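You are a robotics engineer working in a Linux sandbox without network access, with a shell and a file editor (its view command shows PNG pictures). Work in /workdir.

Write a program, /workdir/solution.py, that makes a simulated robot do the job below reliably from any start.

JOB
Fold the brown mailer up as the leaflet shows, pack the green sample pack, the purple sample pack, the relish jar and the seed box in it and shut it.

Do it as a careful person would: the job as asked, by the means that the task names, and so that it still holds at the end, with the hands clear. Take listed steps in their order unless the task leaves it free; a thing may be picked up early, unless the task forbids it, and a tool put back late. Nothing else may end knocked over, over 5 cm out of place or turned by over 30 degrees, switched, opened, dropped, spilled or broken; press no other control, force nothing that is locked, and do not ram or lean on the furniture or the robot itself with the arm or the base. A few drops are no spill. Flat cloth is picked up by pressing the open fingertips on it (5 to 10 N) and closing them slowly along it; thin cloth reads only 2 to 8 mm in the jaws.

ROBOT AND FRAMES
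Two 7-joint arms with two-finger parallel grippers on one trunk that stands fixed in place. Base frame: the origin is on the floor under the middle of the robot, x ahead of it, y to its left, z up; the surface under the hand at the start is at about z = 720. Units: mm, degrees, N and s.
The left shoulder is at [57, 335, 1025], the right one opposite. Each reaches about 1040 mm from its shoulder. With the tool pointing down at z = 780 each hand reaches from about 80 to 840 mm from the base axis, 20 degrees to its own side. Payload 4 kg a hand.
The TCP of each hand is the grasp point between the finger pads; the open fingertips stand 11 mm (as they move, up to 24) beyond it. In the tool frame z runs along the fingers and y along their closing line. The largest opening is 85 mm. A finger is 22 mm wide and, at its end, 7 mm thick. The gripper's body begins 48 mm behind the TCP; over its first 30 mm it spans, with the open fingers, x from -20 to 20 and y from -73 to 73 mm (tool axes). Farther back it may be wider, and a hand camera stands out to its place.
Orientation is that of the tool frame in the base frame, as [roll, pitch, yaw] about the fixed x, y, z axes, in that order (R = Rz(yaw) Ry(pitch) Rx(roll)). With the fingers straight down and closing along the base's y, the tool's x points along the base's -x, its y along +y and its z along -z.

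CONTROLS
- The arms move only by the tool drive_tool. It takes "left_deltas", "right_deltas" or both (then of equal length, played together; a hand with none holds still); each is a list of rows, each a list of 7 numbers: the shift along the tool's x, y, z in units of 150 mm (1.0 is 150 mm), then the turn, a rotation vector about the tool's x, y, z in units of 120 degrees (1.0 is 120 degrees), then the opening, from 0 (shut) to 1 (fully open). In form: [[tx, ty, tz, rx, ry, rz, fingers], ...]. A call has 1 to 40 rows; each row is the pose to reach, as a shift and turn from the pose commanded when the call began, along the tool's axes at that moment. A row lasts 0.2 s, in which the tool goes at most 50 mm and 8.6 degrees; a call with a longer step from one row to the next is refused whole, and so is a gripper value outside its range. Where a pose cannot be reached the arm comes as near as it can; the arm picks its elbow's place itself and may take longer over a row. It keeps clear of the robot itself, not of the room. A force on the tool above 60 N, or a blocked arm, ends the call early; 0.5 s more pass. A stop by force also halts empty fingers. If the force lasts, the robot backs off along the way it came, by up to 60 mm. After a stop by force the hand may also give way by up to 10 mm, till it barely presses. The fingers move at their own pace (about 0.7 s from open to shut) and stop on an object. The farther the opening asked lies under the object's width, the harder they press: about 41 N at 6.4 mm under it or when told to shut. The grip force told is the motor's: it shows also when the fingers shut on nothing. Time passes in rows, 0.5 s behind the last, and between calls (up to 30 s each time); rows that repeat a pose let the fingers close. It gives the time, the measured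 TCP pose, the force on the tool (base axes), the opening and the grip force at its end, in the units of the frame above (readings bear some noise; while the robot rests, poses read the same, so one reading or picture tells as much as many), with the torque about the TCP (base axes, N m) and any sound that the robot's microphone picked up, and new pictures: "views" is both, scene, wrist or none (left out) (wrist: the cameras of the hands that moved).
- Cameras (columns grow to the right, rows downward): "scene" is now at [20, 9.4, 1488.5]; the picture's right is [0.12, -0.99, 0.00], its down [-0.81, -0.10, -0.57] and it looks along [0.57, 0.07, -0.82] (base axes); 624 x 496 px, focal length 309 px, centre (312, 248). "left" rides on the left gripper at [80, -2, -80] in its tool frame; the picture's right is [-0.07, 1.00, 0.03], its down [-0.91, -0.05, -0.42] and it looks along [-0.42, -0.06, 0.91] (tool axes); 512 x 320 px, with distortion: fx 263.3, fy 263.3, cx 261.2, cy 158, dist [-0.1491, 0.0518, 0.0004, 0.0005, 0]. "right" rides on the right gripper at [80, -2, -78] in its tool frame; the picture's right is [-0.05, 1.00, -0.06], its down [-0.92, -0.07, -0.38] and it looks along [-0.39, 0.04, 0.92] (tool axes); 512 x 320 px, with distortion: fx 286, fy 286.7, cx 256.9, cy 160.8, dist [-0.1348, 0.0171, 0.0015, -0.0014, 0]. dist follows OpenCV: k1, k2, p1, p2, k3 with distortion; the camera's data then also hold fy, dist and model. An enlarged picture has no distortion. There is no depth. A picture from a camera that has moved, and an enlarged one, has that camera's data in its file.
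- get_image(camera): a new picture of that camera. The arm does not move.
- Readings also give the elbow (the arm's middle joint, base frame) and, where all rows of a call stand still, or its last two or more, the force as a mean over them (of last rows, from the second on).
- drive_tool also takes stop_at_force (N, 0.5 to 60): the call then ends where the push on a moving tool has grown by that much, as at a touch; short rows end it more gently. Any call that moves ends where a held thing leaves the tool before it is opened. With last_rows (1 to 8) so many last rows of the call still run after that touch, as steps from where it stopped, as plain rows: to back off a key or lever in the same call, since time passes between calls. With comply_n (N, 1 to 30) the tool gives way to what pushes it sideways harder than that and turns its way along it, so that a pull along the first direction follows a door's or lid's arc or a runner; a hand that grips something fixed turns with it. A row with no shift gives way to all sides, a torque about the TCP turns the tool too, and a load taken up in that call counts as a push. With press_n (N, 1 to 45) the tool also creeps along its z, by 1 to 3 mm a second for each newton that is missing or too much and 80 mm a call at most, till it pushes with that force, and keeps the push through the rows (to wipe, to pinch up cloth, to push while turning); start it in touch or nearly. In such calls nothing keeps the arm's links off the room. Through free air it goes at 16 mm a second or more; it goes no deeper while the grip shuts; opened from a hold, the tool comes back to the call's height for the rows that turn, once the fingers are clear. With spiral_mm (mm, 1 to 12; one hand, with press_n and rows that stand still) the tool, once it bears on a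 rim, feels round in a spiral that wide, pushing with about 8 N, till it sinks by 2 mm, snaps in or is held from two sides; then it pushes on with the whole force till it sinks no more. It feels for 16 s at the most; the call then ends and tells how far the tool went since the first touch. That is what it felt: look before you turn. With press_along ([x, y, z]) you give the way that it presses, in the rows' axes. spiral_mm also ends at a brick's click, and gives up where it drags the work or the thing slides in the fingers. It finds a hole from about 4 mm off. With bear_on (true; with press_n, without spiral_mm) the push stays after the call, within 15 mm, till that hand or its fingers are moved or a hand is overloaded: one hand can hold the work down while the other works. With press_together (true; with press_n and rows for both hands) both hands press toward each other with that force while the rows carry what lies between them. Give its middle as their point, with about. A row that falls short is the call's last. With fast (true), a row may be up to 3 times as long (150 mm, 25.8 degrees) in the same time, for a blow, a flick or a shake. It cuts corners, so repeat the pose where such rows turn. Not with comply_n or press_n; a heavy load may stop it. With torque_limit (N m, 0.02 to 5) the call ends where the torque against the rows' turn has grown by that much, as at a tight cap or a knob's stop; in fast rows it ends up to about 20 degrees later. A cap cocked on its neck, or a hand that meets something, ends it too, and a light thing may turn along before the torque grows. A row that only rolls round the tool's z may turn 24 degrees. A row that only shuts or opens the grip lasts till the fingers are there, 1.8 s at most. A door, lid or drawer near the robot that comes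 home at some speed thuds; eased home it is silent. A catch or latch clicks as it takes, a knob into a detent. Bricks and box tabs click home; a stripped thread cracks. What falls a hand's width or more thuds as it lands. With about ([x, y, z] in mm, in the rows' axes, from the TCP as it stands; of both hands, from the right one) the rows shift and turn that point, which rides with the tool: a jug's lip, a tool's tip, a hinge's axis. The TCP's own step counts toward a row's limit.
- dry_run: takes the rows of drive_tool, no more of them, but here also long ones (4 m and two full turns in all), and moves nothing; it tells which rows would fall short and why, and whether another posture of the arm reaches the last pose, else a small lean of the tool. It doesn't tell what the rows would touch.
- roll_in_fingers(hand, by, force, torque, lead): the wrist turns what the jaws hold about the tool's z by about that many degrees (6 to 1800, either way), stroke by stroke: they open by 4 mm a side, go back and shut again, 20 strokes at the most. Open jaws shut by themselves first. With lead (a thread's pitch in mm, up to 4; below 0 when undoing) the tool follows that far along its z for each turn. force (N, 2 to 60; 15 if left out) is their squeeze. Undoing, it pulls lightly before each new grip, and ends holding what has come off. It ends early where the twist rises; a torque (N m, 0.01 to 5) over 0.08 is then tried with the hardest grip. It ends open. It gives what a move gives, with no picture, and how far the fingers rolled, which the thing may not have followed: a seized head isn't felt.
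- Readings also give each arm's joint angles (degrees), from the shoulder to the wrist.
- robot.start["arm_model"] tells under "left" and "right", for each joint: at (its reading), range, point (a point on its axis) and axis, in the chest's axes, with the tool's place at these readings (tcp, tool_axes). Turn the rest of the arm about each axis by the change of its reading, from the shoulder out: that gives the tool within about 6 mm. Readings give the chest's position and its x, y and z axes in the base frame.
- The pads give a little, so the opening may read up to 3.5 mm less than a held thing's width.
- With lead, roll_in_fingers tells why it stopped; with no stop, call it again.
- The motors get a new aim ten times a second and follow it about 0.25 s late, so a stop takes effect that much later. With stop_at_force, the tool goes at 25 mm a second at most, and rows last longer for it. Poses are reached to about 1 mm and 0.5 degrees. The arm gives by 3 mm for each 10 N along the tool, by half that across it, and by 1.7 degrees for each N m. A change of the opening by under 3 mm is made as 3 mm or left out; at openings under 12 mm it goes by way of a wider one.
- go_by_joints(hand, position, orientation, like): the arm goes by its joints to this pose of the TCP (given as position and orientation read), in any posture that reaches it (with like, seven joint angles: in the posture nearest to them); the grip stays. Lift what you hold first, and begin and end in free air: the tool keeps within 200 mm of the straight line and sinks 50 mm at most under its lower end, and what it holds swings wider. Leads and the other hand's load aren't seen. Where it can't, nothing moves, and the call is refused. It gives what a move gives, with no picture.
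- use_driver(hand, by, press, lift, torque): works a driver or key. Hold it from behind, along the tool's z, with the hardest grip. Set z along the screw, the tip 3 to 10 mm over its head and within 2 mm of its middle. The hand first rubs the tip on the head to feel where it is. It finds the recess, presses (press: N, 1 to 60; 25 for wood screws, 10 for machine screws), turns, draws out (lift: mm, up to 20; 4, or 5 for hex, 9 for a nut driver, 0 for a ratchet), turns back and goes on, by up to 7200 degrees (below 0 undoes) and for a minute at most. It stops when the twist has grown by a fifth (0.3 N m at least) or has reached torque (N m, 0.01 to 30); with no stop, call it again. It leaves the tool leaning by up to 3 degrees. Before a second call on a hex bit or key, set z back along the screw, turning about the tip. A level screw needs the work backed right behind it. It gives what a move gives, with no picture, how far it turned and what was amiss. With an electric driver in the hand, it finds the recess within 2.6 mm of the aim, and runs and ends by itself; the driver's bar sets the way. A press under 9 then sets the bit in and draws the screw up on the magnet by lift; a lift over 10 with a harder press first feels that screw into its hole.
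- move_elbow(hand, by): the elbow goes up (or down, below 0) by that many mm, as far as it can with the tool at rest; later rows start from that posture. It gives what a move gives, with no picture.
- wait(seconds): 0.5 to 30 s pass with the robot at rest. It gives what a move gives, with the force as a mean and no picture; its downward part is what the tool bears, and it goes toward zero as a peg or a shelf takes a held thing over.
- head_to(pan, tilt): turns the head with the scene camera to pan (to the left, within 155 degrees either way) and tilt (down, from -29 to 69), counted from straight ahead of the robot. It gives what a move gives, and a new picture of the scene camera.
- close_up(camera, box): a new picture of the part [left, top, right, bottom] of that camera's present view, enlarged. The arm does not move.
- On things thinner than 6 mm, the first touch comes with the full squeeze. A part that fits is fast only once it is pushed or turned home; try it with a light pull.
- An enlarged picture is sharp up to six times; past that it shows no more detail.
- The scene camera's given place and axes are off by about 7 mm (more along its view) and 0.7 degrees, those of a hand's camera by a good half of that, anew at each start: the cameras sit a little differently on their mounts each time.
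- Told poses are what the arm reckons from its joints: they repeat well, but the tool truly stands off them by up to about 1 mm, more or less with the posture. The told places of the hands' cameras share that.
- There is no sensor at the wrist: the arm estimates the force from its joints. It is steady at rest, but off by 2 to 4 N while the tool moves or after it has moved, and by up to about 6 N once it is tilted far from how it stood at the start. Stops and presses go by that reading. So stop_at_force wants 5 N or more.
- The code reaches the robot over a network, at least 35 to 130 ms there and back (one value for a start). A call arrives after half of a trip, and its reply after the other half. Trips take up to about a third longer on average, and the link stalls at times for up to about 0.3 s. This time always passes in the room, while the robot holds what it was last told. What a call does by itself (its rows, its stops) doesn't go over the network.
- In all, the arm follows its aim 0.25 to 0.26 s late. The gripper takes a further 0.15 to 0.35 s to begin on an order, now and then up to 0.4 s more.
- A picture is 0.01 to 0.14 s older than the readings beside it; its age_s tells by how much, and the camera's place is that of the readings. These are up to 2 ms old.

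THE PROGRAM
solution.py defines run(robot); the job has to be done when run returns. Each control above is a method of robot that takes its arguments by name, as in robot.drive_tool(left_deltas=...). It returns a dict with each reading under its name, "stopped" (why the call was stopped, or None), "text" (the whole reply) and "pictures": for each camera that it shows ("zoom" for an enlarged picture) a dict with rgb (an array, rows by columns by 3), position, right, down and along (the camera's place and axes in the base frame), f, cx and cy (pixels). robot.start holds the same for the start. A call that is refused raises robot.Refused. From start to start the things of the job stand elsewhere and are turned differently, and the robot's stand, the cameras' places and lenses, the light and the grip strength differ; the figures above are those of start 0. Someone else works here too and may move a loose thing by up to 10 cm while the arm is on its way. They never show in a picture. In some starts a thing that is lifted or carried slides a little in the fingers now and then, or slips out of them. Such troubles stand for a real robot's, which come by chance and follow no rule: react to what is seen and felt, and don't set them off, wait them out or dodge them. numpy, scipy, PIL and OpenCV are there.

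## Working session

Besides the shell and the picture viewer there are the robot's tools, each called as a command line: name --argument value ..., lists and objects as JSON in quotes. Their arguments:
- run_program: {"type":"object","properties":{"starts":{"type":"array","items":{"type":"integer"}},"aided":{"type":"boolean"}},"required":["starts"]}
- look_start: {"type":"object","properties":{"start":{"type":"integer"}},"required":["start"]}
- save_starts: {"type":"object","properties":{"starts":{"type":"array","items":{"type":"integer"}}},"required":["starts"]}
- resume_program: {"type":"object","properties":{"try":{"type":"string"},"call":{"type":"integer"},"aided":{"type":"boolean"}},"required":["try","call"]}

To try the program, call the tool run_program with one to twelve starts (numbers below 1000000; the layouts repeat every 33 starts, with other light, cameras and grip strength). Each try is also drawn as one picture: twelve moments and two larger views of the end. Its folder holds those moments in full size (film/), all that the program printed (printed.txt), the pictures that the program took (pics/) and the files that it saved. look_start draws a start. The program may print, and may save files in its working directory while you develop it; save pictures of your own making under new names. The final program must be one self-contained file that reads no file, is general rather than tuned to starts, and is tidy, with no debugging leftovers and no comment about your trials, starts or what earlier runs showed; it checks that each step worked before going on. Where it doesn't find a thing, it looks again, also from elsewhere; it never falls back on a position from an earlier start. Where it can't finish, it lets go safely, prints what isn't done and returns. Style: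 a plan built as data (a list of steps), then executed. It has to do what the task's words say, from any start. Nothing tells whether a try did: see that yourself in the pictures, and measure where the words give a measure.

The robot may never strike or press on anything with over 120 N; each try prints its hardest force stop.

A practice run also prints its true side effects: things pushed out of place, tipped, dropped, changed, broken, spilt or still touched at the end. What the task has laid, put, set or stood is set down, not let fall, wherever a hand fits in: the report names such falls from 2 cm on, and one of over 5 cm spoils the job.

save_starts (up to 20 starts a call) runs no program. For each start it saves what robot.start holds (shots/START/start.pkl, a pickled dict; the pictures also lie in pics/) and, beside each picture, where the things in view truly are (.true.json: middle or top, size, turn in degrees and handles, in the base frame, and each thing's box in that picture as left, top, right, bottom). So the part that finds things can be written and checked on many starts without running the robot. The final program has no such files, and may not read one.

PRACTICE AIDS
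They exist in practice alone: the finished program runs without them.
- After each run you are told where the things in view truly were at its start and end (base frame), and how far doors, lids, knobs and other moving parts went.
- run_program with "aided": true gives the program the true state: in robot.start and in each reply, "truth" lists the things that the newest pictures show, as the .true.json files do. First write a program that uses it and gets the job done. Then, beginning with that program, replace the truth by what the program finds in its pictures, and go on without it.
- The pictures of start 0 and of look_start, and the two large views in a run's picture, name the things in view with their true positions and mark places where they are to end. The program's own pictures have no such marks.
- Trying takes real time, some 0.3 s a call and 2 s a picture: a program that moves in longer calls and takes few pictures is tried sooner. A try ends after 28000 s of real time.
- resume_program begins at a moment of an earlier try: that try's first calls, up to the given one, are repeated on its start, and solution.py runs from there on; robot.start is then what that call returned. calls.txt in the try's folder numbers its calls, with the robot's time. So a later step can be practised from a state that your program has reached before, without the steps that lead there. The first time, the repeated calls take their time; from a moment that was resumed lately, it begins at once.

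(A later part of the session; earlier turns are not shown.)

```bash
cd /workdir && cat dev/see.py dev/survey_x.py; tail -60 runs/034_start101/solution.py
```

```text
def place(x, y, z, yaw):
    return frame((x, y, z), turn(Z, yaw))


def mailer_solids(M, angles):
    """The mailer as convex solids, each given by its corners."""
    return [apply(M @ T, [(x, y, z) for x, y in PANELS[name][3] for z in (0, CARD)]) for name, T in panel_frames(angles).items()]


def block(width, length, low, high):
    return np.array([(x * width / 2, y * length / 2, z) for x in (-1, 1) for y in (-1, 1) for z in (low, high)])


def rings(levels, y=0.0):
    return np.array([(r * cos(a), y + r * sin(a), z) for r, z in levels for a in range(0, 360, 15)])


# Shapes are in units of the thing's width and height; x runs across its width.
PACK = [block(1, 2, 0, 0.55), block(1, 0.36, 0, 1)] + [
    rings([(0.44 * cos(a), 0.52 + 0.46 * sin(a)) for a in range(0, 90, 20)], y) for y in (-0.47, 0.47)]
Kind = namedtuple("Kind", "shape width height yaws colour")
GOODS = {
    "seed box": Kind([block(1, 1.55, 0, 1)], 40, 18, range(0, 180, 15), lambda v: (v.yellow - 0.55) / 0.2),
    "green sample pack": Kind(PACK, 36, 33.5, range(0, 180, 15), lambda v: (v.green - 0.2) / 0.12),
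    "purple sample pack": Kind(PACK, 36, 33.5, range(0, 180, 15),
                               lambda v: np.minimum((v.dark - 0.55) / 0.25 - 5 * v.yellow, (0.15 - v.green) / 0.1)),
    "relish jar": Kind([rings([(0.5, 0.76), (0.5, 1)])], 47.5, 34, [0], lambda v: (v.gold - 0.42) / 0.15),
}


def goods_solids(name, T, width, height):
    return [apply(T, solid * [width, width, height]) for solid in GOODS[name].shape]


def filled(outlines, shape):
    mask = np.zeros(shape, np.uint8)
    for corners in outlines:
        cv2.fillConvexPoly(mask, cv2.convexHull(np.round(corners * 16).astype(np.int32)), 1, shift=4)
    return mask


def grown(mask, pixels):
    return (cv2.distanceTransform(1 - mask, cv2.DIST_L2, 3) <= pixels).astype(np.uint8)


def sample(image, pixels, outside=0.0):
    return cv2.remap(image, pixels.astype(np.float32), None, cv2.INTER_LINEAR, borderValue=outside)


class View:
    """A picture with its camera. mount is how that camera truly sits against its told pose."""

    def __init__(self, picture, camera, mount):
        self.camera, self.mount = camera, mount
        self.told = frame(picture["position"], np.column_stack([picture[k] for k in ("right", "down", "along")]))
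        self.focus, self.centre = picture["f"], np.array([picture["cx"], picture["cy"]])
        self.logs = np.log(cv2.GaussianBlur(picture["rgb"].astype(np.float32), (0, 0), 0.8) + 8)
        self.shape = self.logs.shape[:2]

    def pose(self, mount=None):
        mount = self.mount if mount is None else mount
        return self.told @ frame(mount[:3], Rotation.from_rotvec(mount[3:], degrees=True).as_matrix())

    def project(self, solids, mount=None):
        inverse = np.linalg.inv(self.pose(mount))
        seen = [apply(inverse, points) for points in solids]
        return [self.centre + self.focus * p[..., :2] / np.maximum(p[..., 2:], 20) for p in seen]

    def cover(self, solids):
        return filled(self.project(solids), self.shape)

    def balance(self, solids):
        """Counts all colours from that of the table, which is taken from around these solids."""
        cover = self.cover(solids)
        red, green, blue = np.moveaxis(self.logs - np.median(self.logs[grown(cover, 60) > cover], axis=0), -1, 0)
        self.yellow, self.gold, self.green = (red + green) / 2 - blue, green - blue, green - red
        self.dark = -(red + green + blue) / 3
        level = np.clip(np.median(self.yellow[cover > 0]) / 2, 0.12, 0.22)
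        self.card = np.clip(self.yellow / level - 1, -0.8, 0.8) / 0.8
        return self

    def evidence(self, name):
        return np.clip(GOODS[name].colour(self), -1, 1)


def table_grid(middle, reach, cell):
    steps = [np.arange(-(r // cell), r // cell + 1) * cell for r in reach]
    return np.stack(np.meshgrid(*steps, [0.0], indexing="ij"), -1)[:, :, 0] + middle


def search(view, evidence, solids_at, near, reach, yaws, clutter=None, cell=3.0):
    """Where, within reach of a point on the table, a shape's outline matches best: (match from 0 to 1, point, yaw)."""
    eye, best = view.pose()[:3, 3], (0.0, np.array(near, float), yaws[0])
    for _ in range(2):
        spot, matches = best[1], []
        shadows = [[((eye + (s - eye) * (spot[2] - eye[2]) / (s[:, 2:] - eye[2]) - spot) / cell)[:, 1::-1]
                    for s in solids_at(place(*spot, yaw))] for yaw in yaws]
        half = int(max(np.abs(s).max() for shadow in shadows for s in shadow)) + 6
        grid = table_grid(near, np.add(reach, half * cell), cell)
        inner, outer = (sample(e, view.project([grid])[0]) for e in (evidence, evidence if clutter is None else clutter))
        for yaw, shadow in zip(yaws, shadows):
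            inside = filled([s + half for s in shadow], (2 * half + 1,) * 2)
            means = [cv2.matchTemplate(image, (mask / mask.sum()).astype(np.float32), cv2.TM_CCORR)
                     for image, mask in ((inner, inside), (outer, grown(inside, 4) - inside))]
            _, match, _, (column, row) = cv2.minMaxLoc((means[0] - means[1]) / 2)
            matches.append((match, grid[row + half, column + half], yaw))
        best = max(matches, key=lambda m: m[0])
    return best


def rim(outlines, shape):
    """Points along the outer rim of some outlines: the two corners that each lies between, its share, its normal."""
    marks, first = [], 0
    for corners in outlines:
        hull = cv2.convexHull(corners.astype(np.float32), returnPoints=False)[:, 0]
        for a, b in zip(hull, np.roll(hull, -1)):
            side = corners[b] - corners[a]
            length = np.linalg.norm(side)
            count = min(int(length / 3 + 0.7), 200)
            marks += [(first + a, first + b, (k + 0.5) / count, side[1] / length, -side[0] / length) for k in range(count)]
        first += len(corners)
    marks = np.array(marks).reshape(-1, 5)
    beyond = on_rim(marks, outlines)[:, None] + marks[:, None, 3:] * np.array([[1.5], [3], [6]])
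    return marks[sample(filled(outlines, shape).astype(np.float32), beyond, 1.0).max(axis=1) < 0.5]


def on_rim(marks, outlines):
    corners = np.vstack(outlines)
    return corners[marks[:, 0].astype(int)] * (1 - marks[:, 2:3]) + corners[marks[:, 1].astype(int)] * marks[:, 2:3]


def fit(sights, guess, spread, reaches=(14, 9, 5, 4, 4)):
    """Adjusts values till the outlines that they give lie on the edges seen. Returns them and the share that does.

    A sight is an evidence picture with the function that draws the outlines in it. spread is how far each value
    may be expected to lie from the guess.
    """
    guess, spread = np.array(guess, float), np.array(spread, float)
    values, on_edge = guess.copy(), 0.0
    for reach in reaches:
        slopes, misses = [], []
        steps = np.arange(-reach, reach, 0.125)
        for evidence, draw in sights:
            outlines = draw(values)
            marks = rim(outlines, evidence.shape)
            if not len(marks):
                continue
            points, normals = on_rim(marks, outlines), marks[:, 3:]
            profile = np.cumsum(sample(evidence, points[:, None] + normals[:, None] * steps[:, None]), axis=1)
            misses.append(steps[profile.argmax(axis=1)])
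            slopes.append(np.column_stack([((on_rim(marks, draw(values + nudge)) - points) * normals).sum(axis=1) * 100
                                           for nudge in np.diag(spread / 100)]))
        if not slopes:
            break
        slopes, misses = np.vstack(slopes), np.concatenate(misses)
        found = np.abs(misses) < reach - 0.5
        weights = found * 1.0
        for scale in (reach / 2, reach / 4, 1.0, 1.0):
            weighted = slopes.T * weights * 0.3
            change = np.linalg.solve(weighted @ slopes + np.eye(len(guess)), weighted @ misses - (values - guess) / spread)
            left = misses - slopes @ change
            weights = found / (1 + (left / scale) ** 2) ** 2
        values, on_edge = values + change * spread, float(np.mean(found & (np.abs(left) < 2)))
    return values, on_edge


def calibrate(views, M):
    """How the cameras truly sit on their mounts and where the flat blank lies, from several views of it."""
    cameras = sorted({v.camera for v in views})
    flat = mailer_solids(np.eye(4), {})

    def sight(view):
        first = 3 + 6 * cameras.index(view.camera)
        return view.card, lambda p: view.project([apply(place(*p[:2], M[2, 3], p[2]), s) for s in flat], p[first:first + 6])

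    values, on_edge = fit([sight(v) for v in views], [*M[:2, 3], yaw_of(M)] + [0] * 6 * len(cameras),
                          [20, 20, 3] + [s for c in cameras for s in ([4, 4, 6, .4, .4, .4] if c == "scene" else [2.5, 2.5, 3.5, .25, .25, .25])],
                          reaches=(30, 20, 12, 6, 4, 4))
    return dict(zip(cameras, values[3:].reshape(-1, 6))), place(*values[:2], M[2, 3], values[2]), on_edge


class Thing:
    """One of the goods, where it was last seen."""

    def __init__(self, name, point, yaw):
        self.name, self.point, self.yaw = name, np.array(point, float), yaw
        self.width, self.height = GOODS[name].width, GOODS[name].height

    def solids(self):
        return goods_solids(self.name, place(*self.point, self.yaw), self.width, self.height)


def find_thing(view, name, near, reach, known=()):
    """That one of the goods, if the view shows it within reach of a point. known things are left aside."""
    kind, evidence = GOODS[name], view.evidence(name)
    clutter = np.maximum(evidence, np.clip((view.dark - 0.7) / 0.2, -1, 0))
    taken = grown(view.cover([s for thing in known for s in thing.solids()]), 2) > 0
    evidence[taken] = clutter[taken] = -1
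    match, point, yaw = search(view, evidence, lambda T: goods_solids(name, T, kind.width, kind.height), near, reach, kind.yaws, clutter)
    values, on_edge = fit([(evidence, lambda p: view.project(goods_solids(name, place(*p[:2], near[2], p[2]), *p[3:])))],
                          [*point[:2], yaw, kind.width, kind.height], [6, 6, 12, 2, 1.2])
    thing = Thing(name, (*values[:2], near[2]), values[2])
    thing.width, thing.height = values[3:]
    thing.match, thing.on_edge = match, on_edge
    return thing

import pickle
def bearing(v): return math.degrees(math.atan2(v[1], v[0]))
def posture(hand, T):
    swing = swing_to(T[:3, 2])
    upright = Rotation.from_rotvec(-swing, degrees=True).apply(T[:3, 0])
    ahead = bearing(T[:3, 3] - SHOULDER[hand])
    return np.r_[T[:3, 3], swing[:2], ahead + wrap(bearing(upright) - ahead)]
def leaning(tip, heading, lean, opening):
    u = np.array([cos(heading), sin(heading), 0]); along = -cos(lean) * Z - sin(lean) * u
    return frame(tip - along * tip_reach(opening), tool_axes(along, u))
def ease(hand, T):
    away = T[:3, 3] - SHOULDER[hand]
    d = np.linalg.norm(apply(T, -310 * Z) - SHOULDER[hand])
    return min(715 - d, d - 270, 3 * (160 - abs(posture(hand, T)[5] - bearing(away))), 400 * (T[:3, 2] @ unit(away * [1, 1, 0]) + sin(21)))
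def run(robot):
    job = Job(robot); rig = job.rig; D = []
    def shot(tag, cam, box):
        r = rig.call('close_up', camera=cam, box=box)
        D.append(dict(tag=tag, cam=cam, pic=r['pictures']['zoom'], truth=r.get('truth'), poses={h: rig.pose(h) for h in HANDS}, table=job.table))
        pickle.dump(D, open('data.pkl', 'wb'))
    rig.drive({h: [frame([*rig.aim[h][:2, 3], 1090], rig.aim[h][:3, :3])] for h in HANDS})
    H = {}
    for h in HANDS:
        H[h] = T = from_posture([400, -SIDE[h] * 330, 1090, 0, 0, SIDE[h] * 110])
        rig.call("go_by_joints", hand=h, position=T[:3, 3].tolist(), orientation=Rotation.from_matrix(T[:3, :3]).as_euler("xyz", degrees=True).tolist(), like=[-45, 30, -70, 100, 30, 85, 65])
        rig.aim[h] = T
        out(h, rig.reading[h + '_joint angles'], rig.reading[h + '_elbow'], rig.reading['time'])
    p = rig.call('head_to', pan=0, tilt=52)['pictures']['scene']
    D.append(dict(tag='base', cam='scene', pic=p, truth=rig.reading['truth']))
    things = [t for t in rig.reading['truth'] if t['name'] in ('sample pack', 'relish jar', 'seed box')]
    job.locate()
    def box(points):
        d = np.array(points, float) - p['position']; z = d @ p['along']
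        u, v = p['cx'] + p['f'] * (d @ p['right']) / z, p['cy'] + p['f'] * (d @ p['down']) / z
        return [int(u.min()), int(v.min()), int(u.max()), int(v.max())]
    shot('all', 'scene', box([(x, y, 720) for x in (330, 1030) for y in (-520, 520)]))
    mid = apply(job.M, MIDDLE)
    shot('blank', 'scene', box([mid + (x, y, 0) for x in (-240, 240) for y in (-240, 240)]))
    for i, t in enumerate(things):
        shot(f'item{i}', 'scene', box([np.add(t['centre'], (x, y, 0)) for x in (-130, 130) for y in (-130, 130)]))
    hand = 'left' if mid[1] > 0 else 'right'
    def Q(z): return leaning(np.r_[mid[:2], z], SIDE[hand] * 110, 0, 0)
    rig.travel({hand: [Q(900), Q(745)]}, jaws={hand: 0})
    rig.drive({hand: [Q(700)]}, step=2, stop_at_force=6)
    job.table = job.tip(hand)[2] - 3
    out('table', job.table, job.M[2, 3], rig.force(hand))
    rig.drive({hand: [Q(900)]})
    for k in (0, 1):
        G = {}
        for h in HANDS:
            spot = np.array([min(mid[0], 620), np.clip(mid[1], -140, 140) - SIDE[h] * 165, job.table + 170])
            G[h] = [leaning(spot, bearing(spot - SHOULDER[h]) + SIDE[h] * (130 - 180 * k), 0, 85)]
        if k == 0:
            rig.travel({hand: G[hand]})
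        rig.travel(G, jaws={h: 85 for h in HANDS})
        for h in HANDS: shot(f'cal{k}', h, [0, 0, 512, 320])
    rig.travel({h: [H[h]] for h in HANDS})
    for i, t in enumerate(things):
        w, top = t['size'][0], t['size'][2]
        tip = np.r_[t['centre'][:2], job.table + (10 if top < 25 else 22)]
        options = [(ease(h, leaning(tip + 40 * Z, t['yaw'] + a, l, w)), h, a, l) for l in (14, 0, -10, -20, -30, -40, -50) for h in HANDS for a in (90, -90)]
        ok = [o for o in options if o[0] > 0]
        if not ok: out('no grasp', t); continue
        e, h, a, l = max(o for o in ok if o[3] == ok[0][3])
        G = leaning(tip, t['yaw'] + a, l, w); up = lambda T, z: frame(T[:3, 3] + z * Z, T[:3, :3])
        B = G @ frame(-75 * Z)
        rig.travel({h: [up(B, 120), B]}, jaws={h: 85})
        shot(f'near{i}', h, [64, 40, 448, 280])
        rig.drive({h: [(G, w + 20)]}, step=15)
        rig.drive({h: [(G, w - 4)]})
        o, f = rig.reading[h + '_opening'], rig.reading[h + '_finger_force']
        rig.drive({h: [up(G, 15)]})
        shot(f'held{i}', h, [64, 0, 448, 240])
        n = min([x for x in rig.reading['truth'] if x['name'] == t['name']], key=lambda x: np.linalg.norm(np.subtract(x['centre'], t['centre'])))
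        out(t['name'], t['size'], h, a, l, f'ease{e:.0f}', o, f, np.subtract(n['centre'], t['centre']), n['tilt'], rig.force(h), rig.reading[h + '_joint angles'][3:])
        rig.drive({h: [G]}, step=5); rig.drive({h: [(G, w + 20)]}); rig.drive({h: [B]})
        rig.travel({h: [up(B, 120), H[h]]})
    job.log('tuck', [])


def shut_lid(job, hand):
    rig, other = job.rig, OTHER[hand]
    def cage(lid, tuck, lean, radius=38, slack=0, rise=0):
        front, across = on_tuck(lid, tuck, radius), np.array([cos(lean), -sin(lean)])
        normal = np.array([cos(lid), sin(lid)])
        opening = (on_lid(lid, 0, -1.5) - front) @ normal / (across @ normal) + slack
        y, z = front + across * opening / 2
        return job.at(hand, (10, y, z + rise), (0, lean), 90, opening), opening
    def P(lid, lean, opening, offset=(0, 0)):
        y, z = on_lid(lid, 72, -1.5) + offset + opening / 2 * np.array([-cos(lean), sin(lean)])
        return job.at(hand, (10, y, z), (0, lean), 90, opening), opening
    def block(x, y, z):
        return job.at(other, (x, y, z), (56, 42), 15, push=-Y)
    rig.travel({hand: [cage(0, 45, 10, slack=12, rise=25)[0]]}, jaws={hand: 40})
    for s in (cage(0, 50, 12, slack=10), cage(0, 70, 16, slack=5), cage(0, 92, 20)):
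        rig.drive({hand: [s]}, step=6, spin=4)
        job.log('cage', [hand])
    ungrip_front(job, other, 18)
    rig.travel({other: [job.at(other, (170, -80, 110), (30, 0), 90), block(170, 100, 90), block(20, 85, 35), block(-5, 58.5, 30)]}, jaws={other: 0})
    for s in (cage(15, 95, 8), cage(30, 98, -5), cage(45, 105, -18), cage(57, 113, -28), cage(68, 111, -35), P(72, -30, 62), P(80, -22, 62), P(88, -15, 62), P(94, -15, 62)):
        rig.drive({hand: [s]}, step=6, spin=4)
        job.log('shut', [hand])
    rig.call('wait', seconds=10)
    job.log('held')
    snap(rig, 'shut', job.M)
    rig.travel({other: [block(20, 85, 35), block(170, 100, 90)]})
    for s in (P(90, -15, 62), P(85, -15, 62), P(60, -15, 70), P(60, -15, 70, (0, 60))):
        rig.drive({hand: [s]}, step=6, spin=4)
        job.log('leave', [hand])
    job.rest()
    rig.call('wait', seconds=20)
    job.log('end', [])
def run(robot):
    job = Job(robot); job.locate(); job.home()
    job.feel_table('right', (0, 0))
    steer(job, frame((505, 0, job.M[2, 3]), turn(Z, -90)))
    job.rest()
    part(job)
def part(job):
    pry(job, 'right', (45, -56.5), (0, -1), 57.5, ((-15, 25), (33, 0), 180), 180, 17, keep=True)
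    job.angles['front wall'] = 20
    raise_front(job)
    carry(job, frame((425, -20, job.M[2, 3]), turn(Z, -90)))
    pry(job, 'right', (45, 224.2), (0, 1), 51.3, ((-40, 135), (35, 0), 170), 0, 15, 54)
    job.angles['tuck flap'] = 30
    raise_back(job)
    carry(job, frame((505, 0, job.M[2, 3]), turn(Z, -90)))
    fold_ears(job, 'right')
    fold_ears(job, 'left')
    roll_side(job, 'right', 3)
    roll_side(job, 'left', 0)
    job.locate()
    grip_front(job, 'right', 18); fold_wing(job, 'left'); ungrip_front(job, 'right', 18); job.rest()
    job.locate()
    grip_front(job, 'left', 18); fold_wing(job, 'right'); fold_tuck(job, 'right')
    shut_lid(job, 'right')
    snap(job.rig, 'b', job.M)
```

```bash
cd /workdir && ls runs/034_start101 runs/034_start101/film; cat runs/034_start101/log.txt | cut -c1-260; cat dev/ev.py dev/fake.py; cat /tmp/f.py
```

```text
runs/034_start101:
calls.txt
film
film.png
log.txt
pics
printed.txt
s01_shut.png
s02_b.png
solution.py

runs/034_start101/film:
00_0s.png
01_30s.png
02_56s.png
03_75s.png
04_103s.png
05_135s.png
06_170s.png
07_212s.png
08_264s.png
09_315s.png
10_398s.png
11_482s.png
left [-44.8, 32.6, -77.2, 103.1, 33.5, 72.3, 68.3] [210.0, 493.1, 1383.1] 10.7
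right [-44.8, 32.6, -77.2, 103.3, 33.6, 72.0, 68.3] [209.9, -493.0, 1383.1] 14.7
STOP 19.8 stopped in row 9 (right hand): the force on the tool changed by as much as was asked; the commanded pose now lies on the row's line, as far along as the tool got
table 720.8383764816577 720.0 [ 0.2 -0.8  1.5]
[26] steered: l tip[-154.5  -88.7    0.2] err[-0.7 -0.7  0.2] F[-2.5 -0.7  0. ] o0.0/35N | r tip[ -7.4 283.3   0.3] err[ 0.8 -1.   0.3] F[ 2.8 -0.9  4.1] o0.0/34N | M499,1,722 y-93 t0  
[37] push: l tip[13.5 27.2  4.2] err[-1.8 11.8 19.3] F[-4.6  9.5 29.6] o0.0/34N | r tip[  45.3 -122.1    0.3] err[  0.3 -13.5   2.8] F[  4.6 -22.7  13.3] o0.0/32N | M502,0,722 y-92 t0  
[40] lifted: r tip[  46.1 -100.9   43.9] err[ 1.  -9.4  3.2] F[  4.3 -16.1   8.8] o0.0/33N | M503,0,722 y-91 t0 fW=48 
[42] pried: fW=20 
[49] top: l tip[14.2 29.5  4.1] err[-1.   4.2 19.2] F[-8.3 -3.6 32. ] o0.0/34N | r tip[ 54.  -19.1  25.6] err[-0.8 -5.2  8.7] F[  2.5 -11.3  17.2] o0.0/34N | M505,-1,722 y-91 t0 LfE=-29 RfE=-29 fW=148 
[56] top: r tip[ 53.9 -16.4  21.1] err[-0.9 -2.5  4.2] F[ 0.6 -4.1  5.9] o0.0/34N | LfE=-60 RfE=-60 fW=155 
[61] front: M503,0,722 y-91 t0 LfE=-32 RfE=-32 fW=91 
[73] carried: M424,-20,722 y-90 t0 fW=90 
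[82] push: l tip[ 42.3 136.8   4.8] err[ 2.1 -7.  18.8] F[-11.4 -20.9  34.8] o0.0/34N | r tip[ 50.3 288.1   5. ] err[ 5.5 15.6  7.5] F[-1.7 23.6  0.1] o0.0/33N | M426,-22,722 y-91 t0 tuck=5 
[87] lifted: r tip[ 50.1 256.5  49.2] err[5.2 5.7 7.7] F[2.7 7.9 7.3] o0.0/33N | tuck=68 
[90] pried: M424,-20,722 y-91 t0 tuck=32 
[102] over: r tip[ 10.7 -95.9 131.1] err[0.8 0.3 0.1] F[-0.6 -0.1  2.1] o0.0/34N | LWt=0 lid=9 tuck=42 
[113] behind: l tip[-145.2  -25.6    6.9] err[-0.4 -0.8 17.5] F[-8.  -5.2 40.3] o0.0/34N | r tip[  1.2 150.1  40.1] err[ 1.4  0.1 -0. ] F[-0.6 -0.2 -0.3] o0.0/35N | M424,-21,722 y-91 t0 bW=70 lid=1 tuck=32 
[117] top: l tip[-145.1  -25.5    6.9] err[-0.3 -0.7 17.5] F[-8.  -5.  40.2] o0.0/34N | r tip[-9.7 23.9 32.7] err[ 0.7  9.5 15.2] F[ 3.9 11.3 25.5] o0.0/33N | LbE=-8 RbE=-6 bW=142 
[124] top: r tip[-9.9 19.2 25.6] err[0.3 4.9 8.1] F[ 1.9  7.  13.1] o0.0/34N | LbE=-36 RbE=-36 bW=151 
[130] back: M424,-20,722 y-91 t0 LbE=-15 RbE=-15 
[144] carried: M504,-1,722 y-90 t0 bW=84 
[151] gripped: l tip[-43.1 -56.5  25.8] err[-1.1  0.   7.8] F[-5.5 -5.1 16.7] o2.8/38N |  
[158] ear top: r tip[60.4 38.8 26.2] err[ 0.3 -0.7  0.1] F[ 0.2 -0.4 -2. ] o0.0/34N | RbE=157 bW=74 
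[161] ear: M505,-1,722 y-90 t0 RbE=81 
[168] ear top: r tip[ 62.3 -36.7  25.7] err[ 1.7  0.6 -0.3] F[ 3.3  4.2 -0.8] o0.0/34N | M507,0,722 y-90 t0 RfE=172 
[171] ear: RfE=89 
[182] gripped: r tip[ 41.4 -55.3  25.3] err[-0.7  1.1  7.3] F[ 2.2 -0.8 15.3] o2.8/38N | M505,0,722 y-90 t0  
[189] ear top: l tip[-61.2  39.   25.8] err[-0.9 -0.4 -0.1] F[-2.4 -3.7 -0.4] o0.0/35N | M507,-4,722 y-91 t0 LbE=152 bW=76 
[193] ear: M506,-3,722 y-91 t0 LbE=78 
[200] ear top: l tip[-62.1 -36.5  25.6] err[-1.4  0.8 -0.4] F[-3.7  1.  -0.5] o0.0/34N | M506,-2,722 y-90 t0 LfE=172 
[203] ear: LfE=89 
[214] gripped: l tip[-41.7 -54.5  25. ] err[0.4 1.9 7.1] F[-1.9 -3.8 16.3] o2.8/38N | M506,-3,722 y-90 t0  
[218] seat: r tip[113.7  45.1 118.1] err[1.8 0.  0. ] F[-0.4  4.5  1.9] o0.0/34N | M505,-4,725 y-91 t3 RlidWg=12 bW=92 fW=92 lid=9 
[220] seated: M507,-3,722 y-90 t0 RlidWg=1 bW=89 fW=90 lid=1 
[225] push: l tip[-39.9 -53.3  24.7] err[-8.8  3.   6.8] F[-16.8  -3.5  17. ] o2.8/38N | r tip[231.4 -28.2   0.1] err[15.1  0.9  2.6] F[25.4 -1.7 12.3] o0.0/35N | M508,-4,722 y-90 t0 bW=88 
[230] lifted: r tip[197.5 -29.9  51.7] err[ 5.2 -0.8  5.3] F[10.2 -4.  14.5] o0.0/34N | RiW=64 
[231] pried: M507,-4,722 y-90 t0 RWt=1 RiW=29 
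[237] raised: r tip[71.1 -9.  90.6] err[ 1.2 -1.  -0.4] F[0.8 0.3 1.1] o0.0/35N | M508,-3,722 y-90 t0 RWt=7 RbE=90 RfE=90 RiW=47 RoW=90 fW=86 
[246] ironed: r tip[89.6 -7.  62.8] err[ 0.7  0.9 10.7] F[ 6.4 -1.3 21.3] o0.0/33N | M508,-1,722 y-90 t0 RWt=73 RbE=129 RfE=147 RiW=23 RoW=94 fW=85 
[252] roll: r tip[79.2 -8.1 36.7] err[ 0.7  0.  -0.4] F[1.5 0.3 0.7] o45.1/0N | M508,-3,722 y-90 t0 RWt=68 RbE=90 RfE=90 RiW=53 RoW=90 fW=86 
[254] roll: r tip[82.3 -8.8 27.9] err[ 0.9 -0.7 -0.7] F[0.6 0.9 3.9] o37.4/0N | RWt=80 RbE=91 RiW=59 
[255] roll: r tip[89.5 -8.  26.2] err[ 2.1 -0.  -0.8] F[2.  0.2 0.2] o24.1/3N | RWt=85 RbE=90 RfE=89 RiW=72 RoW=89 
[256] roll: r tip[92.1 -8.6 27.9] err[ 0.7 -0.6 -1.2] F[ 0.1  2.1 -3.1] o18.5/5N | M508,-3,723 y-90 t0 RbE=89 RiW=81 
[257] roll: r tip[95.1 -8.8 30.7] err[ 0.8 -0.7 -1.3] F[-0.9 -0.9 -1.5] o11.9/4N | M508,-3,725 y-90 t2 LoW=1 RWt=70 RbE=90 RfE=90 RiW=106 RoW=90 fW=89 
[258] roll: r tip[96.1 -8.8 30.7] err[ 1.3 -0.7 -1.3] F[ 1.2  2.1 -2.3] o9.4/42N | RiW=110 
[259] roll: r tip[95.9 -7.8 28.5] err[1.1 0.7 8.5] F[ 7.2 -0.3 16.3] o9.1/44N | M508,-3,724 y-90 t2 RWt=71 RiW=109 fW=88 
[260] roll: r tip[95.9 -6.9 27.1] err[ 1.1  1.5 14.1] F[ 9.4 -2.  28.7] o9.4/43N | M509,-3,722 y-90 t0 fW=86 
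[261] roll: r tip[95.9 -6.9 26.9] err[ 1.1  1.3 20.9] F[11.1 -5.5 41.3] o9.1/42N |  
[262] roll: r tip[95.9 -6.9 26.9] err[ 1.1  1.2 11.9] F[ 7.3 -3.4 21.4] o9.1/43N |  
[264] roll: r tip[96.  -7.1 27.8] err[ 1.2  1.  12.1] F[-0.4 -0.2  0.5] o30.1/0N | M508,-3,722 y-90 t0 RiW=108 
[265] off: r tip[ 95.7 -15.8  74.5] err[ 0.7 -0.7 -0.9] F[-0.  -0.1 -0.2] o30.1/0N |  
[266] roll: r tip[95.7 -8.7 71.1] err[ 0.7 -0.6 -0.9] F[ 1.1 -0.6 -0.6] o0.0/34N |  
[267] SOUND heard: click, click
[267] roll: r tip[95.6 -8.  62.7] err[ 0.6 -0.   2.7] F[ 1.2 -1.3  5.6] o0.0/33N | RWt=80 RiW=99 
[268] roll: r tip[94.8 -8.  62.1] err[-0.1 -0.   9.1] F[ 2.6 -4.1 17.3] o0.0/33N | RWt=83 RiW=97 
[269] roll: r tip[94.3 -8.2 61.1] err[-0.7 -0.1 17.1] F[ 5.5 -6.8 33.3] o0.0/33N | RWt=94 RiW=86 
[271] roll: r tip[96.1 -8.7 69.4] err[ 1.1 -0.7 -0.6] F[ 0.6 -0.3 -0.1] o0.0/33N | RWt=93 fW=87 
[276] side: M505,-1,722 y-90 t0 fW=90 tuck=31 
[282] gripped: r tip[ 41.1 -55.4  25.1] err[-0.9  1.   7.1] F[ 3.6 -0.  16.4] o2.8/38N | M506,1,722 y-90 t0  
[287] seat: l tip[-114.1   45.4  117.3] err[-2.1  0.3 -0.7] F[-3.2  2.6  1.9] o0.0/35N | M505,2,724 y-89 t2 LlidWg=12 bW=91 fW=91 lid=10 
[289] seated: M507,1,723 y-90 t1 LlidWg=1 lid=1 
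[294] push: l tip[-232.1  -28.4    0.3] err[-15.7   0.7   2.8] F[-23.6  -2.1   9.6] o0.0/35N | r tip[ 40.4 -54.3  24.9] err[9.4 2.1 7. ] F[17.8 -0.6 20.4] o2.8/38N | fW=90 
[298] lifted: l tip[-198.4  -28.3   52.8] err[-6.1  0.8  6.4] F[-12.   -4.3  14.7] o0.0/34N | M507,1,722 y-90 t0 LiW=65 
[300] pried: LWt=1 LiW=30 
[307] raised: l tip[-71.1  -7.8  90.9] err[-1.   0.2 -0. ] F[-3.3 -1.6 -1. ] o0.0/35N | M507,0,722 y-90 t0 LWt=8 LiW=49 LoW=88 
[315] ironed: l tip[-91.5  -6.3  61.3] err[-2.4  1.7  9.3] F[-9.4 -4.5 20.6] o0.0/35N | M508,-2,722 y-91 t0 LWt=97 LbE=96 LfE=97 LiW=30 LoW=91 
[322] roll: l tip[-79.4  -8.   36.2] err[-0.9  0.  -0.8] F[-3.4 -1.2 -0.3] o44.4/1N | M507,0,722 y-90 t0 LWt=80 LbE=89 LfE=89 LiW=42 LoW=89 
[323] roll: l tip[-82.2  -8.1  28.1] err[-0.6 -0.1 -0.4] F[-0.6 -0.5 -0.8] o36.8/0N | LWt=90 LbE=90 LfE=90 LiW=49 LoW=90 
[324] roll: l tip[-88.3  -7.5  26.3] err[-0.8  0.5 -0.7] F[-0.6 -1.2  1.5] o24.8/1N | LWt=97 LiW=58 LoW=89 
[325] roll: l tip[-91.1  -8.   27.5] err[ 0.2  0.  -1.6] F[ 3.1 -1.3 -3. ] o19.9/11N | M507,0,723 y-90 t0 LWt=93 LbE=89 LfE=89 LiW=69 
[327] roll: l tip[-95.5  -7.8  30.3] err[-1.   0.2 -1.7] F[-0.4 -0.5 -3.1] o14.3/12N | M507,2,724 y-90 t1 LWt=75 LfE=90 LiW=96 
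[328] roll: l tip[-97.2  -7.3  30. ] err[-2.3  0.7 -2. ] F[-3.  -1.1 -2.2] o9.1/37N | M508,2,723 y-90 t1 LWt=70 LbE=90 LiW=110 LoW=90 
[329] roll: l tip[-96.4  -7.   28.4] err[-1.5  1.1  8.4] F[-6.8 -3.  18. ] o9.1/37N | M508,1,722 y-90 t0  
[330] roll: l tip[-96.5  -7.   28.3] err[-1.5  1.  15.3] F[-9.5 -6.7 31.4] o9.1/37N |  
[331] roll: l tip[-96.4  -6.9  28.2] err[-1.4  1.  22.2] F[-11.7 -10.4  44. ] o9.1/37N | LWt=71 
[332] roll: l tip[-96.4  -6.9  28.2] err[-1.4  1.  13.2] F[-8.2 -7.1 24.8] o9.1/37N | LiW=109 
[334] roll: l tip[-96.5  -7.   29. ] err[-1.5  0.9 13.3] F[-1.9 -1.2 -1.3] o30.1/0N | M507,1,722 y-90 t0 LWt=75 LiW=104 
[334] off: l tip[-95.7 -15.2  75.1] err[-0.6 -0.1 -0.3] F[ 0.5 -0.  -2.6] o30.1/0N |  
[335] roll: l tip[-95.8  -8.   71.4] err[-0.7  0.1 -0.6] F[-0.2 -3.   0.3] o0.0/33N | LWt=76 
[336] SOUND heard: click, click
[336] roll: l tip[-95.3  -7.7  62.6] err[-0.2  0.4  2.6] F[-2.2 -2.5  6.5] o0.0/32N | LWt=81 LiW=98 
[337] roll: l tip[-95.   -7.8  61.7] err[0.1 0.3 8.7] F[-4.1 -5.  18.4] o0.0/33N | LWt=87 LiW=93 
[338] roll: l tip[-94.6  -7.7  61. ] err[ 0.5  0.4 17. ] F[-7.2 -8.1 34.6] o0.0/33N | LWt=94 LiW=86 
[340] roll: l tip[-95.9  -8.   69.4] err[-0.8  0.1 -0.6] F[ 0.7 -2.8 -1.5] o0.0/33N | LWt=93 
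[344] side: M504,-1,722 y-90 t0  
[351] gripped: r tip[ 41.8 -56.3  17.4] err[-0.1  0.2  7.4] F[ 2.9 -3.  16.9] o2.8/38N | M504,0,722 y-90 t0 bW=89 
[357] wing 110: l tip[-81.6  16.2 112.7] err[-1.3 -0.1 -0.1] F[-4.6 -0.8  0. ] o0.0/33N | M506,0,723 y-90 t1 LlidWg=112 fW=91 
[360] wing 179: l tip[-47.8  48.  111.8] err[-0.7 -0.7 -1.1] F[-2.6 -3.6 -1.7] o0.0/32N | M506,0,722 y-91 t0 LlidWg=164 fW=90 lid=-4 
[367] held: l tip[-48.2  48.4 111.8] err[-1.1 -0.4 -1.1] F[-2.1 -3.9 -0.6] o0.0/33N | M506,0,722 y-90 t0 LlidWg=165 
[371] wing: LlidWg=98 lid=-1 
[382] gripped: l tip[-40.6 -54.4  17.4] err[1.5 2.  7.4] F[ 0.8 -3.5 16.2] o3.1/37N | M507,-3,723 y-90 t0  
[388] wing 110: r tip[ 82.4  16.2 112.4] err[ 2.2 -0.2 -0.7] F[ 4.4  2.  -1.7] o0.0/35N | M508,-2,724 y-89 t1 RiW=87 RlidWg=109 fW=91 
[391] wing 179: r tip[ 48.   48.5 112.1] err[ 0.9 -0.4 -1. ] F[ 1.9 -0.4 -1.6] o0.0/34N | M509,-1,722 y-89 t0 RlidWg=160 fW=90 lid=-4 
[398] held: r tip[ 48.5  48.2 112.4] err[ 1.4 -0.7 -0.7] F[ 1.1  0.3 -1.8] o0.0/34N | M508,-1,722 y-89 t0  
[402] wing: M508,-2,722 y-90 t0 LlidWg=97 RlidWg=94 
[408] tuck 70: r tip[ 26.2  12.3 188.9] err[ 1.3 -0.7  1.9] F[ 1.6 -0.2  5.2] o0.0/34N | M509,-2,722 y-89 t0 lid=2 tuck=69 
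[409] tuck 100: r tip[ 25.9   9.2 161.7] err[ 1.  -0.3  1.1] F[ 0.4 -0.2  4. ] o0.0/35N | M509,-1,722 y-89 t0 tuck=102 
[411] tuck: M508,-2,722 y-90 t0 lid=0 tuck=51 
[416] cage: r tip[ 11.2  48.  189.8] err[ 1.3 -0.1 -0.7] F[0.2 0.4 0.9] o39.9/0N | lid=2 tuck=52 
[418] cage: r tip[ 11.3  41.8 177. ] err[ 1.3 -0.2 -0.6] F[2.8 0.7 0.7] o42.7/0N | lid=5 tuck=62 
[419] cage: r tip[ 11.6  37.7 163.5] err[ 1.7 -0.5  1.2] F[ 0.9 -1.6  2.9] o43.0/0N | tuck=81 
[429] shut: r tip[ 11.2  12.5 151.4] err[ 1.2 -0.5  0.5] F[0.5 0.9 4.8] o43.0/1N | M504,-1,722 y-92 t0 LlidWg=94 bW=91 lid=17 tuck=90 
[431] shut: r tip[ 11.2  -8.3 134.5] err[ 1.2 -0.7  0.4] F[ 2.4 -0.9  3. ] o43.0/1N | M505,-2,722 y-91 t0 lid=32 tuck=93 
[432] shut: r tip[ 10.5 -21.6 112.1] err[ 0.5 -0.8  0.6] F[ 2.3 -1.6  2.1] o43.0/1N | M506,-2,722 y-91 t0 lid=47 tuck=100 
[434] shut: r tip[ 10.4 -26.5  91.8] err[ 0.4 -1.5 -0.3] F[ 1.1 -1.   3.8] o43.0/2N | M506,-1,722 y-91 t0 lid=59 tuck=107 
[435] shut: r tip[ 10.5 -30.4  74.8] err[ 0.5 -1.4 -0.3] F[ 1.7 -2.8  1. ] o43.0/2N | M507,-2,722 y-90 t0 lid=69 tuck=106 
[436] shut: r tip[ 10.5 -35.9  71.2] err[0.5 2.6 3. ] F[-0.1  1.7  6.4] o64.0/3N | M505,-1,726 y-90 t4 fW=89 lid=68 tuck=103 
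[437] shut: r tip[ 10.6 -40.7  65.5] err[0.6 2.2 3.2] F[1.1 0.5 7.4] o63.7/1N | M497,-1,722 y-90 t0 lid=74 tuck=101 
STOP 437.9 stopped in row 2 (right hand): the held thing left the tool; the commanded pose is now the measured one
[439] shut: r tip[  9.3 -44.9  57. ] err[-0.7  0.4  1.4] F[ 0.8 -1.3  1.3] o62.3/1N | M498,-1,722 y-90 t0 fW=90 lid=84 tuck=95 
[440] shut: r tip[  9.9 -45.9  49.6] err[-0.1 -0.6  1.6] F[0.2 0.8 1.7] o62.3/1N | M497,-1,722 y-90 t0 fW=89 lid=91 tuck=88 
[450] held: l tip[ 4.  68.3 28.7] err[0.1 0.  0.2] F[-1.5  0.5  0.7] o0.0/35N | r tip[ 10.2 -45.9  49.5] err[ 0.2 -0.6  1.5] F[0.2 0.4 1.8] o62.3/0N | lid=92 
[453] leave: r tip[ 10.6 -45.3  53.1] err[0.6 0.2 0.1] F[1.  0.4 0. ] o62.3/0N | M497,-2,722 y-90 t0  
[454] leave: r tip[ 10.1 -45.4  59.1] err[ 0.1 -0.3 -0.2] F[ 0.7 -0.7 -0.7] o62.3/0N |  
[455] leave: r tip[ 10.4 -39.1  87.4] err[ 0.4 -0.3  0.2] F[-0.8  0.3 -1.2] o68.2/0N |  
[458] leave: r tip[  9.6 -39.  147.5] err[-0.4 -0.2  0.3] F[ 2.2  0.4 -0.3] o68.2/0N |  
[482] end: LiW=87 
import pickle,cv2,numpy as np,json,glob,sys,time
sys.path.insert(0,'/workdir'); import solution as S
from solution import *
np.set_printoptions(precision=2,suppress=True)
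def true_M(truth,z):
    m=[t for t in truth if t['name']=='brown mailer'][0]; return place(*m['centre'][:2],z,m['yaw'])
def fine_M(truths,z):
    """flat blank pose averaged over all listed parts"""
    T={t['name']:t for tr_ in truths for t in tr_ or []}; M=true_M(list(T.values()),z); A=[];B=[]
    C={'':(0,0),'front wall':(0,-85.3),'back wall':(0,85.5),'lid':(0,169),'tuck flap':(0,249.7)}
    for h,s in SIDE.items(): C.update({h+' outer wall':(s*127.3,0),h+' wall top':(s*159.7,0),h+' inner wall':(s*191.5,0)})
    for k,c in C.items():
        t=T.get(('brown mailer '+k).strip())
        if t: A.append(c);B.append(t['centre'][:2])
    A=np.array(A)@[1,1j];B=np.array(B)@[1,1j]; r=((B-B.mean())*np.conj(A-A.mean())).sum(); r/=abs(r); o=B.mean()-r*A.mean()
    return place(o.real,o.imag,z,np.degrees(np.angle(r)))
def err(M,T): return np.r_[(M-T)[:2,3],wrap(yaw_of(M)-yaw_of(T))]
def overlay(view,solids,k=1):
    im=cv2.resize(np.clip(np.exp(view.logs)-8,0,255).astype('u1'),None,fx=k,fy=k,interpolation=cv2.INTER_CUBIC); o=view.project(solids)
    for p in on_rim(rim(o,view.shape),o): cv2.circle(im,tuple(np.round((p+.5)*k-.5).astype(int)),0 if k<2 else 1,(255,0,0),-1)
    return im
"""kinematic stand-in for the robot: reports joint margins and clearances per call"""
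import sys, pickle, inspect, numpy as np
from scipy.spatial.transform import Rotation as R
from scipy.spatial import cKDTree
sys.path.insert(0,'/workdir')
import solution as S
S.out=lambda *a: print(*a) if a and a[0]=='STOP' else None
S.log=lambda *a,**k:None; S.snap=lambda *a,**k:None
st=pickle.load(open('/workdir/shots/2/start.pkl','rb'))
def box(x0,x1,y0,y1,d0,d1,s=5):
    g=[np.linspace(a,b,max(2,int(abs(b-a)/s)+1)) for a,b in ((x0,x1),(y0,y1),(d0,d1))]
    P=np.stack(np.meshgrid(*g,indexing='ij'),-1); m=np.ones(P.shape[:3],bool); m[1:-1,1:-1,1:-1]=False
    return P[m]
def cyl(r,d0,d1): return np.array([(r*np.cos(a),r*np.sin(a),d) for d in np.arange(d0,d1,8) for a in np.linspace(0,6.28,28)])
_c={}
def cloud(o):
    o=round(o/3)*3
    if o in _c: return _c[o]
    b=S.tip_reach(0)-S.tip_reach(o); h=o/2
    tip=[box(-11,11,h,h+6.5,b,b+6,3),box(-11,11,h,h+12.5,b+8,b+37,4)]
    body=[box(-13 if d<60 else -17,13 if d<60 else 17,h if d<70 else 0,np.interp(d,(38+b,46+b,85),(h+12.5,h+30,62)),d,d+1) for d in np.arange(40+b,86,4)]
    body+=[box(-20,20,0,np.interp(d,(90,125),(62,40)),d,d+1,8) for d in range(90,125,8)]
    mir=lambda L:np.vstack(L+[p*[1,-1,1] for p in L])
    body=np.vstack([mir(body),box(-55,-20,-18,18,107,150,8),box(62,97,-13,13,105,140,7),box(20,70,-13,13,125,150,8),cyl(38,125,170),cyl(46,170,380),box(0,80,-48,48,165,195,10)])
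    _c[o]=[p*[1,1,-1]+[0,0,S.tip_reach(0)] for p in (mir(tip),body)]
    return _c[o]
def panel_gap(name,T,P):
    q=S.apply(np.linalg.inv(T),P); o=np.array(S.PANELS[name][3],float); e=np.roll(o,-1,0)-o
    n=np.c_[e[:,1],-e[:,0]]/np.linalg.norm(e,axis=1)[:,None]
    a=(q[:,:2]@n.T-(o*n).sum(1)).max(1); b=abs(q[:,2]-1.5)-1.5
    return np.hypot(np.maximum(a,0),np.maximum(b,0)).min()
class Arm:
    def __init__(s,m):
        s.at=np.array(m['at']); s.p=np.array(m['point'])+[0,0,1025]; s.a=np.array(m['axis']); s.lim=np.array(m['range'])
        s.T=S.frame(np.array(m['tcp'])+[0,0,1025],R.from_matrix(np.array(m['tool_axes']).T).as_matrix()); s.q=s.at.copy()
    def fk(s):
        T=np.eye(4); P=[];A=[]
        for p,a,d in zip(s.p,s.a,s.q-s.at):
            P.append(S.apply(T,p)); A.append(T[:3,:3]@a); r=S.turn(a,d); T=T@S.frame(p-r@p,r)
        return T@s.T,np.array(P),np.array(A)
    def ik(s,G,n=6):
        for _ in range(n):
            T,P,A=s.fk(); e=np.r_[(G-T)[:3,3]/300,R.from_matrix(G[:3,:3]@T[:3,:3].T).as_rotvec()]
            if abs(e).max()<2e-3: break
            J=np.c_[np.cross(A,T[:3,3]-P)/300,A].T
            s.q=s.q+np.clip(np.degrees(J.T@np.linalg.solve(J@J.T+1e-3*np.eye(6),e)),-15,15); s.q[3]=max(s.q[3],2)
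        s.G=G
class Fake:
    class Refused(Exception): pass
    def __init__(s):
        s.arm={h:Arm(st['arm_model'][h]) for h in S.HANDS}; s.open={h:85 for h in S.HANDS}; s.t=0; s.job=None
        for a in s.arm.values(): a.G=a.T
        s.start={**st,**s.reply()}
    def reply(s):
        d={'stopped':None,'text':'','time':s.t}
        for h,a in s.arm.items():
            d.update({h+'_position':a.G[:3,3],h+'_orientation':R.from_matrix(a.G[:3,:3]).as_euler('xyz',degrees=True),h+'_opening':s.open[h],h+'_ft_force':[0,0,0],h+'_joint angles':a.q,h+'_elbow':0})
        return d
    def wait(s,seconds): s.t+=seconds; return s.reply()
    def go_by_joints(s,hand,position,orientation,like):
        s.arm[hand].q=np.array(like,float); s.arm[hand].ik(S.frame(position,R.from_euler('xyz',orientation,degrees=True).as_matrix()),40); return s.reply()
    def drive_tool(s,**k):
        rows={h:k[h+'_deltas'] for h in S.HANDS if h+'_deltas' in k}; G0={h:s.arm[h].G for h in rows}; W={}; job=s.job
        def note(key,v,i):
            if key not in W or v<W[key][0]: W[key]=(v,i)
        F=S.panel_frames(job.angles); n=len(next(iter(rows.values())))
        for i in range(n):
            for h in rows:
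                r=np.array(rows[h][i]); a=s.arm[h]; a.ik(G0[h]@S.frame(r[:3]*150,R.from_rotvec(r[3:6]*120,degrees=True).as_matrix())); s.open[h]=r[6]*85
                m=np.minimum(a.q-a.lim[:,0],a.lim[:,1]-a.q)
                for j in range(7):
                    if m[j]<8: note(f'{h[0]}J{j+1}',m[j],i)
                w=np.linalg.norm(S.apply(a.G,(0,0,-310))-a.p[1])
                if w>722: note(f'{h[0]}far',735-w,i)
            C={h:[S.apply(np.linalg.inv(job.M)@s.arm[h].G,c) for c in cloud(s.open[h])] for h in S.HANDS}
            d=cKDTree(np.vstack(C['left'])).query(np.vstack(C['right'])[::3],distance_upper_bound=40)[0].min()
            if d<30: note('hands',d,i)
            for h in rows:
                if C[h][1][:,2].min()<6: note(f'{h[0]}table',C[h][1][:,2].min(),i)
                for nm,T in F.items():
                    for part,c,lim in zip('TB',C[h],(3,6)):
                        g=panel_gap(nm,T,c)
                        if g<lim: note(f"{h[0]}{part}:{''.join(S.AB.get(w,w) for w in nm.split())}",g,i)
        s.t+=n*.2+.5
        if W:
            f=[f'{x.function}:{x.lineno}' for x in inspect.stack(0) if x.filename.endswith('solution.py') and x.function not in('call','drive','travel','run')]
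            print(f'{s.t:.0f}s','<'.join(f[:2]),f'n{n}',' '.join(f'{k}={v:.0f}@{i}' for k,(v,i) in W.items()))
        return s.reply()
def make(x=505,y=0,yaw=-90,**angles):
    f=Fake(); job=S.Job(f); f.job=job; job.M=S.frame((x,y,720),S.turn(S.Z,yaw)); job.locate=lambda *a,**k:None; job.angles={}
    job.home(); return job
import sys; sys.path.insert(0,'/workdir/dev')
from fake import *
job=make(505,0); job.rest(); S.part(job)
```

View /workdir/start0/pics/000_scene.png

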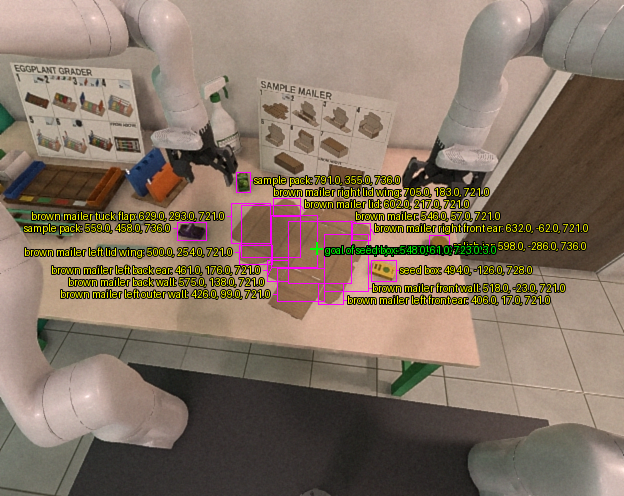

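```bash
cd /workdir && ls runs | tr '\n' ' '; ls runs/001*/ runs/001*/pics runs/002*/; du -sh runs
```

```text
003_start0 005_start2 006_start2 007_start2 008_start2 009_start2 010_start2 011_start2 012_start2 013_start2 014_start2 015_start2 016_start2 017_start2 017_start45 018_start68 019_start2 019_start68 020_start68 021_start101 021_start134 021_start2 021_start35 021_start68 022_start101 022_start2 022_start68 023_start2 024_start2 025_start2 026_start2 027_start2 028_start2 029_start2 030_start2 031_start2 032_start2 033_start2 034_start101 034_start134 034_start35 034_start68 035_start18 035_start20 035_start27 035_start3 035_start7 035_start9 370M	runsls: cannot access 'runs/001*/': No such file or directory
ls: cannot access 'runs/001*/pics': No such file or directory
ls: cannot access 'runs/002*/': No such file or directory
```

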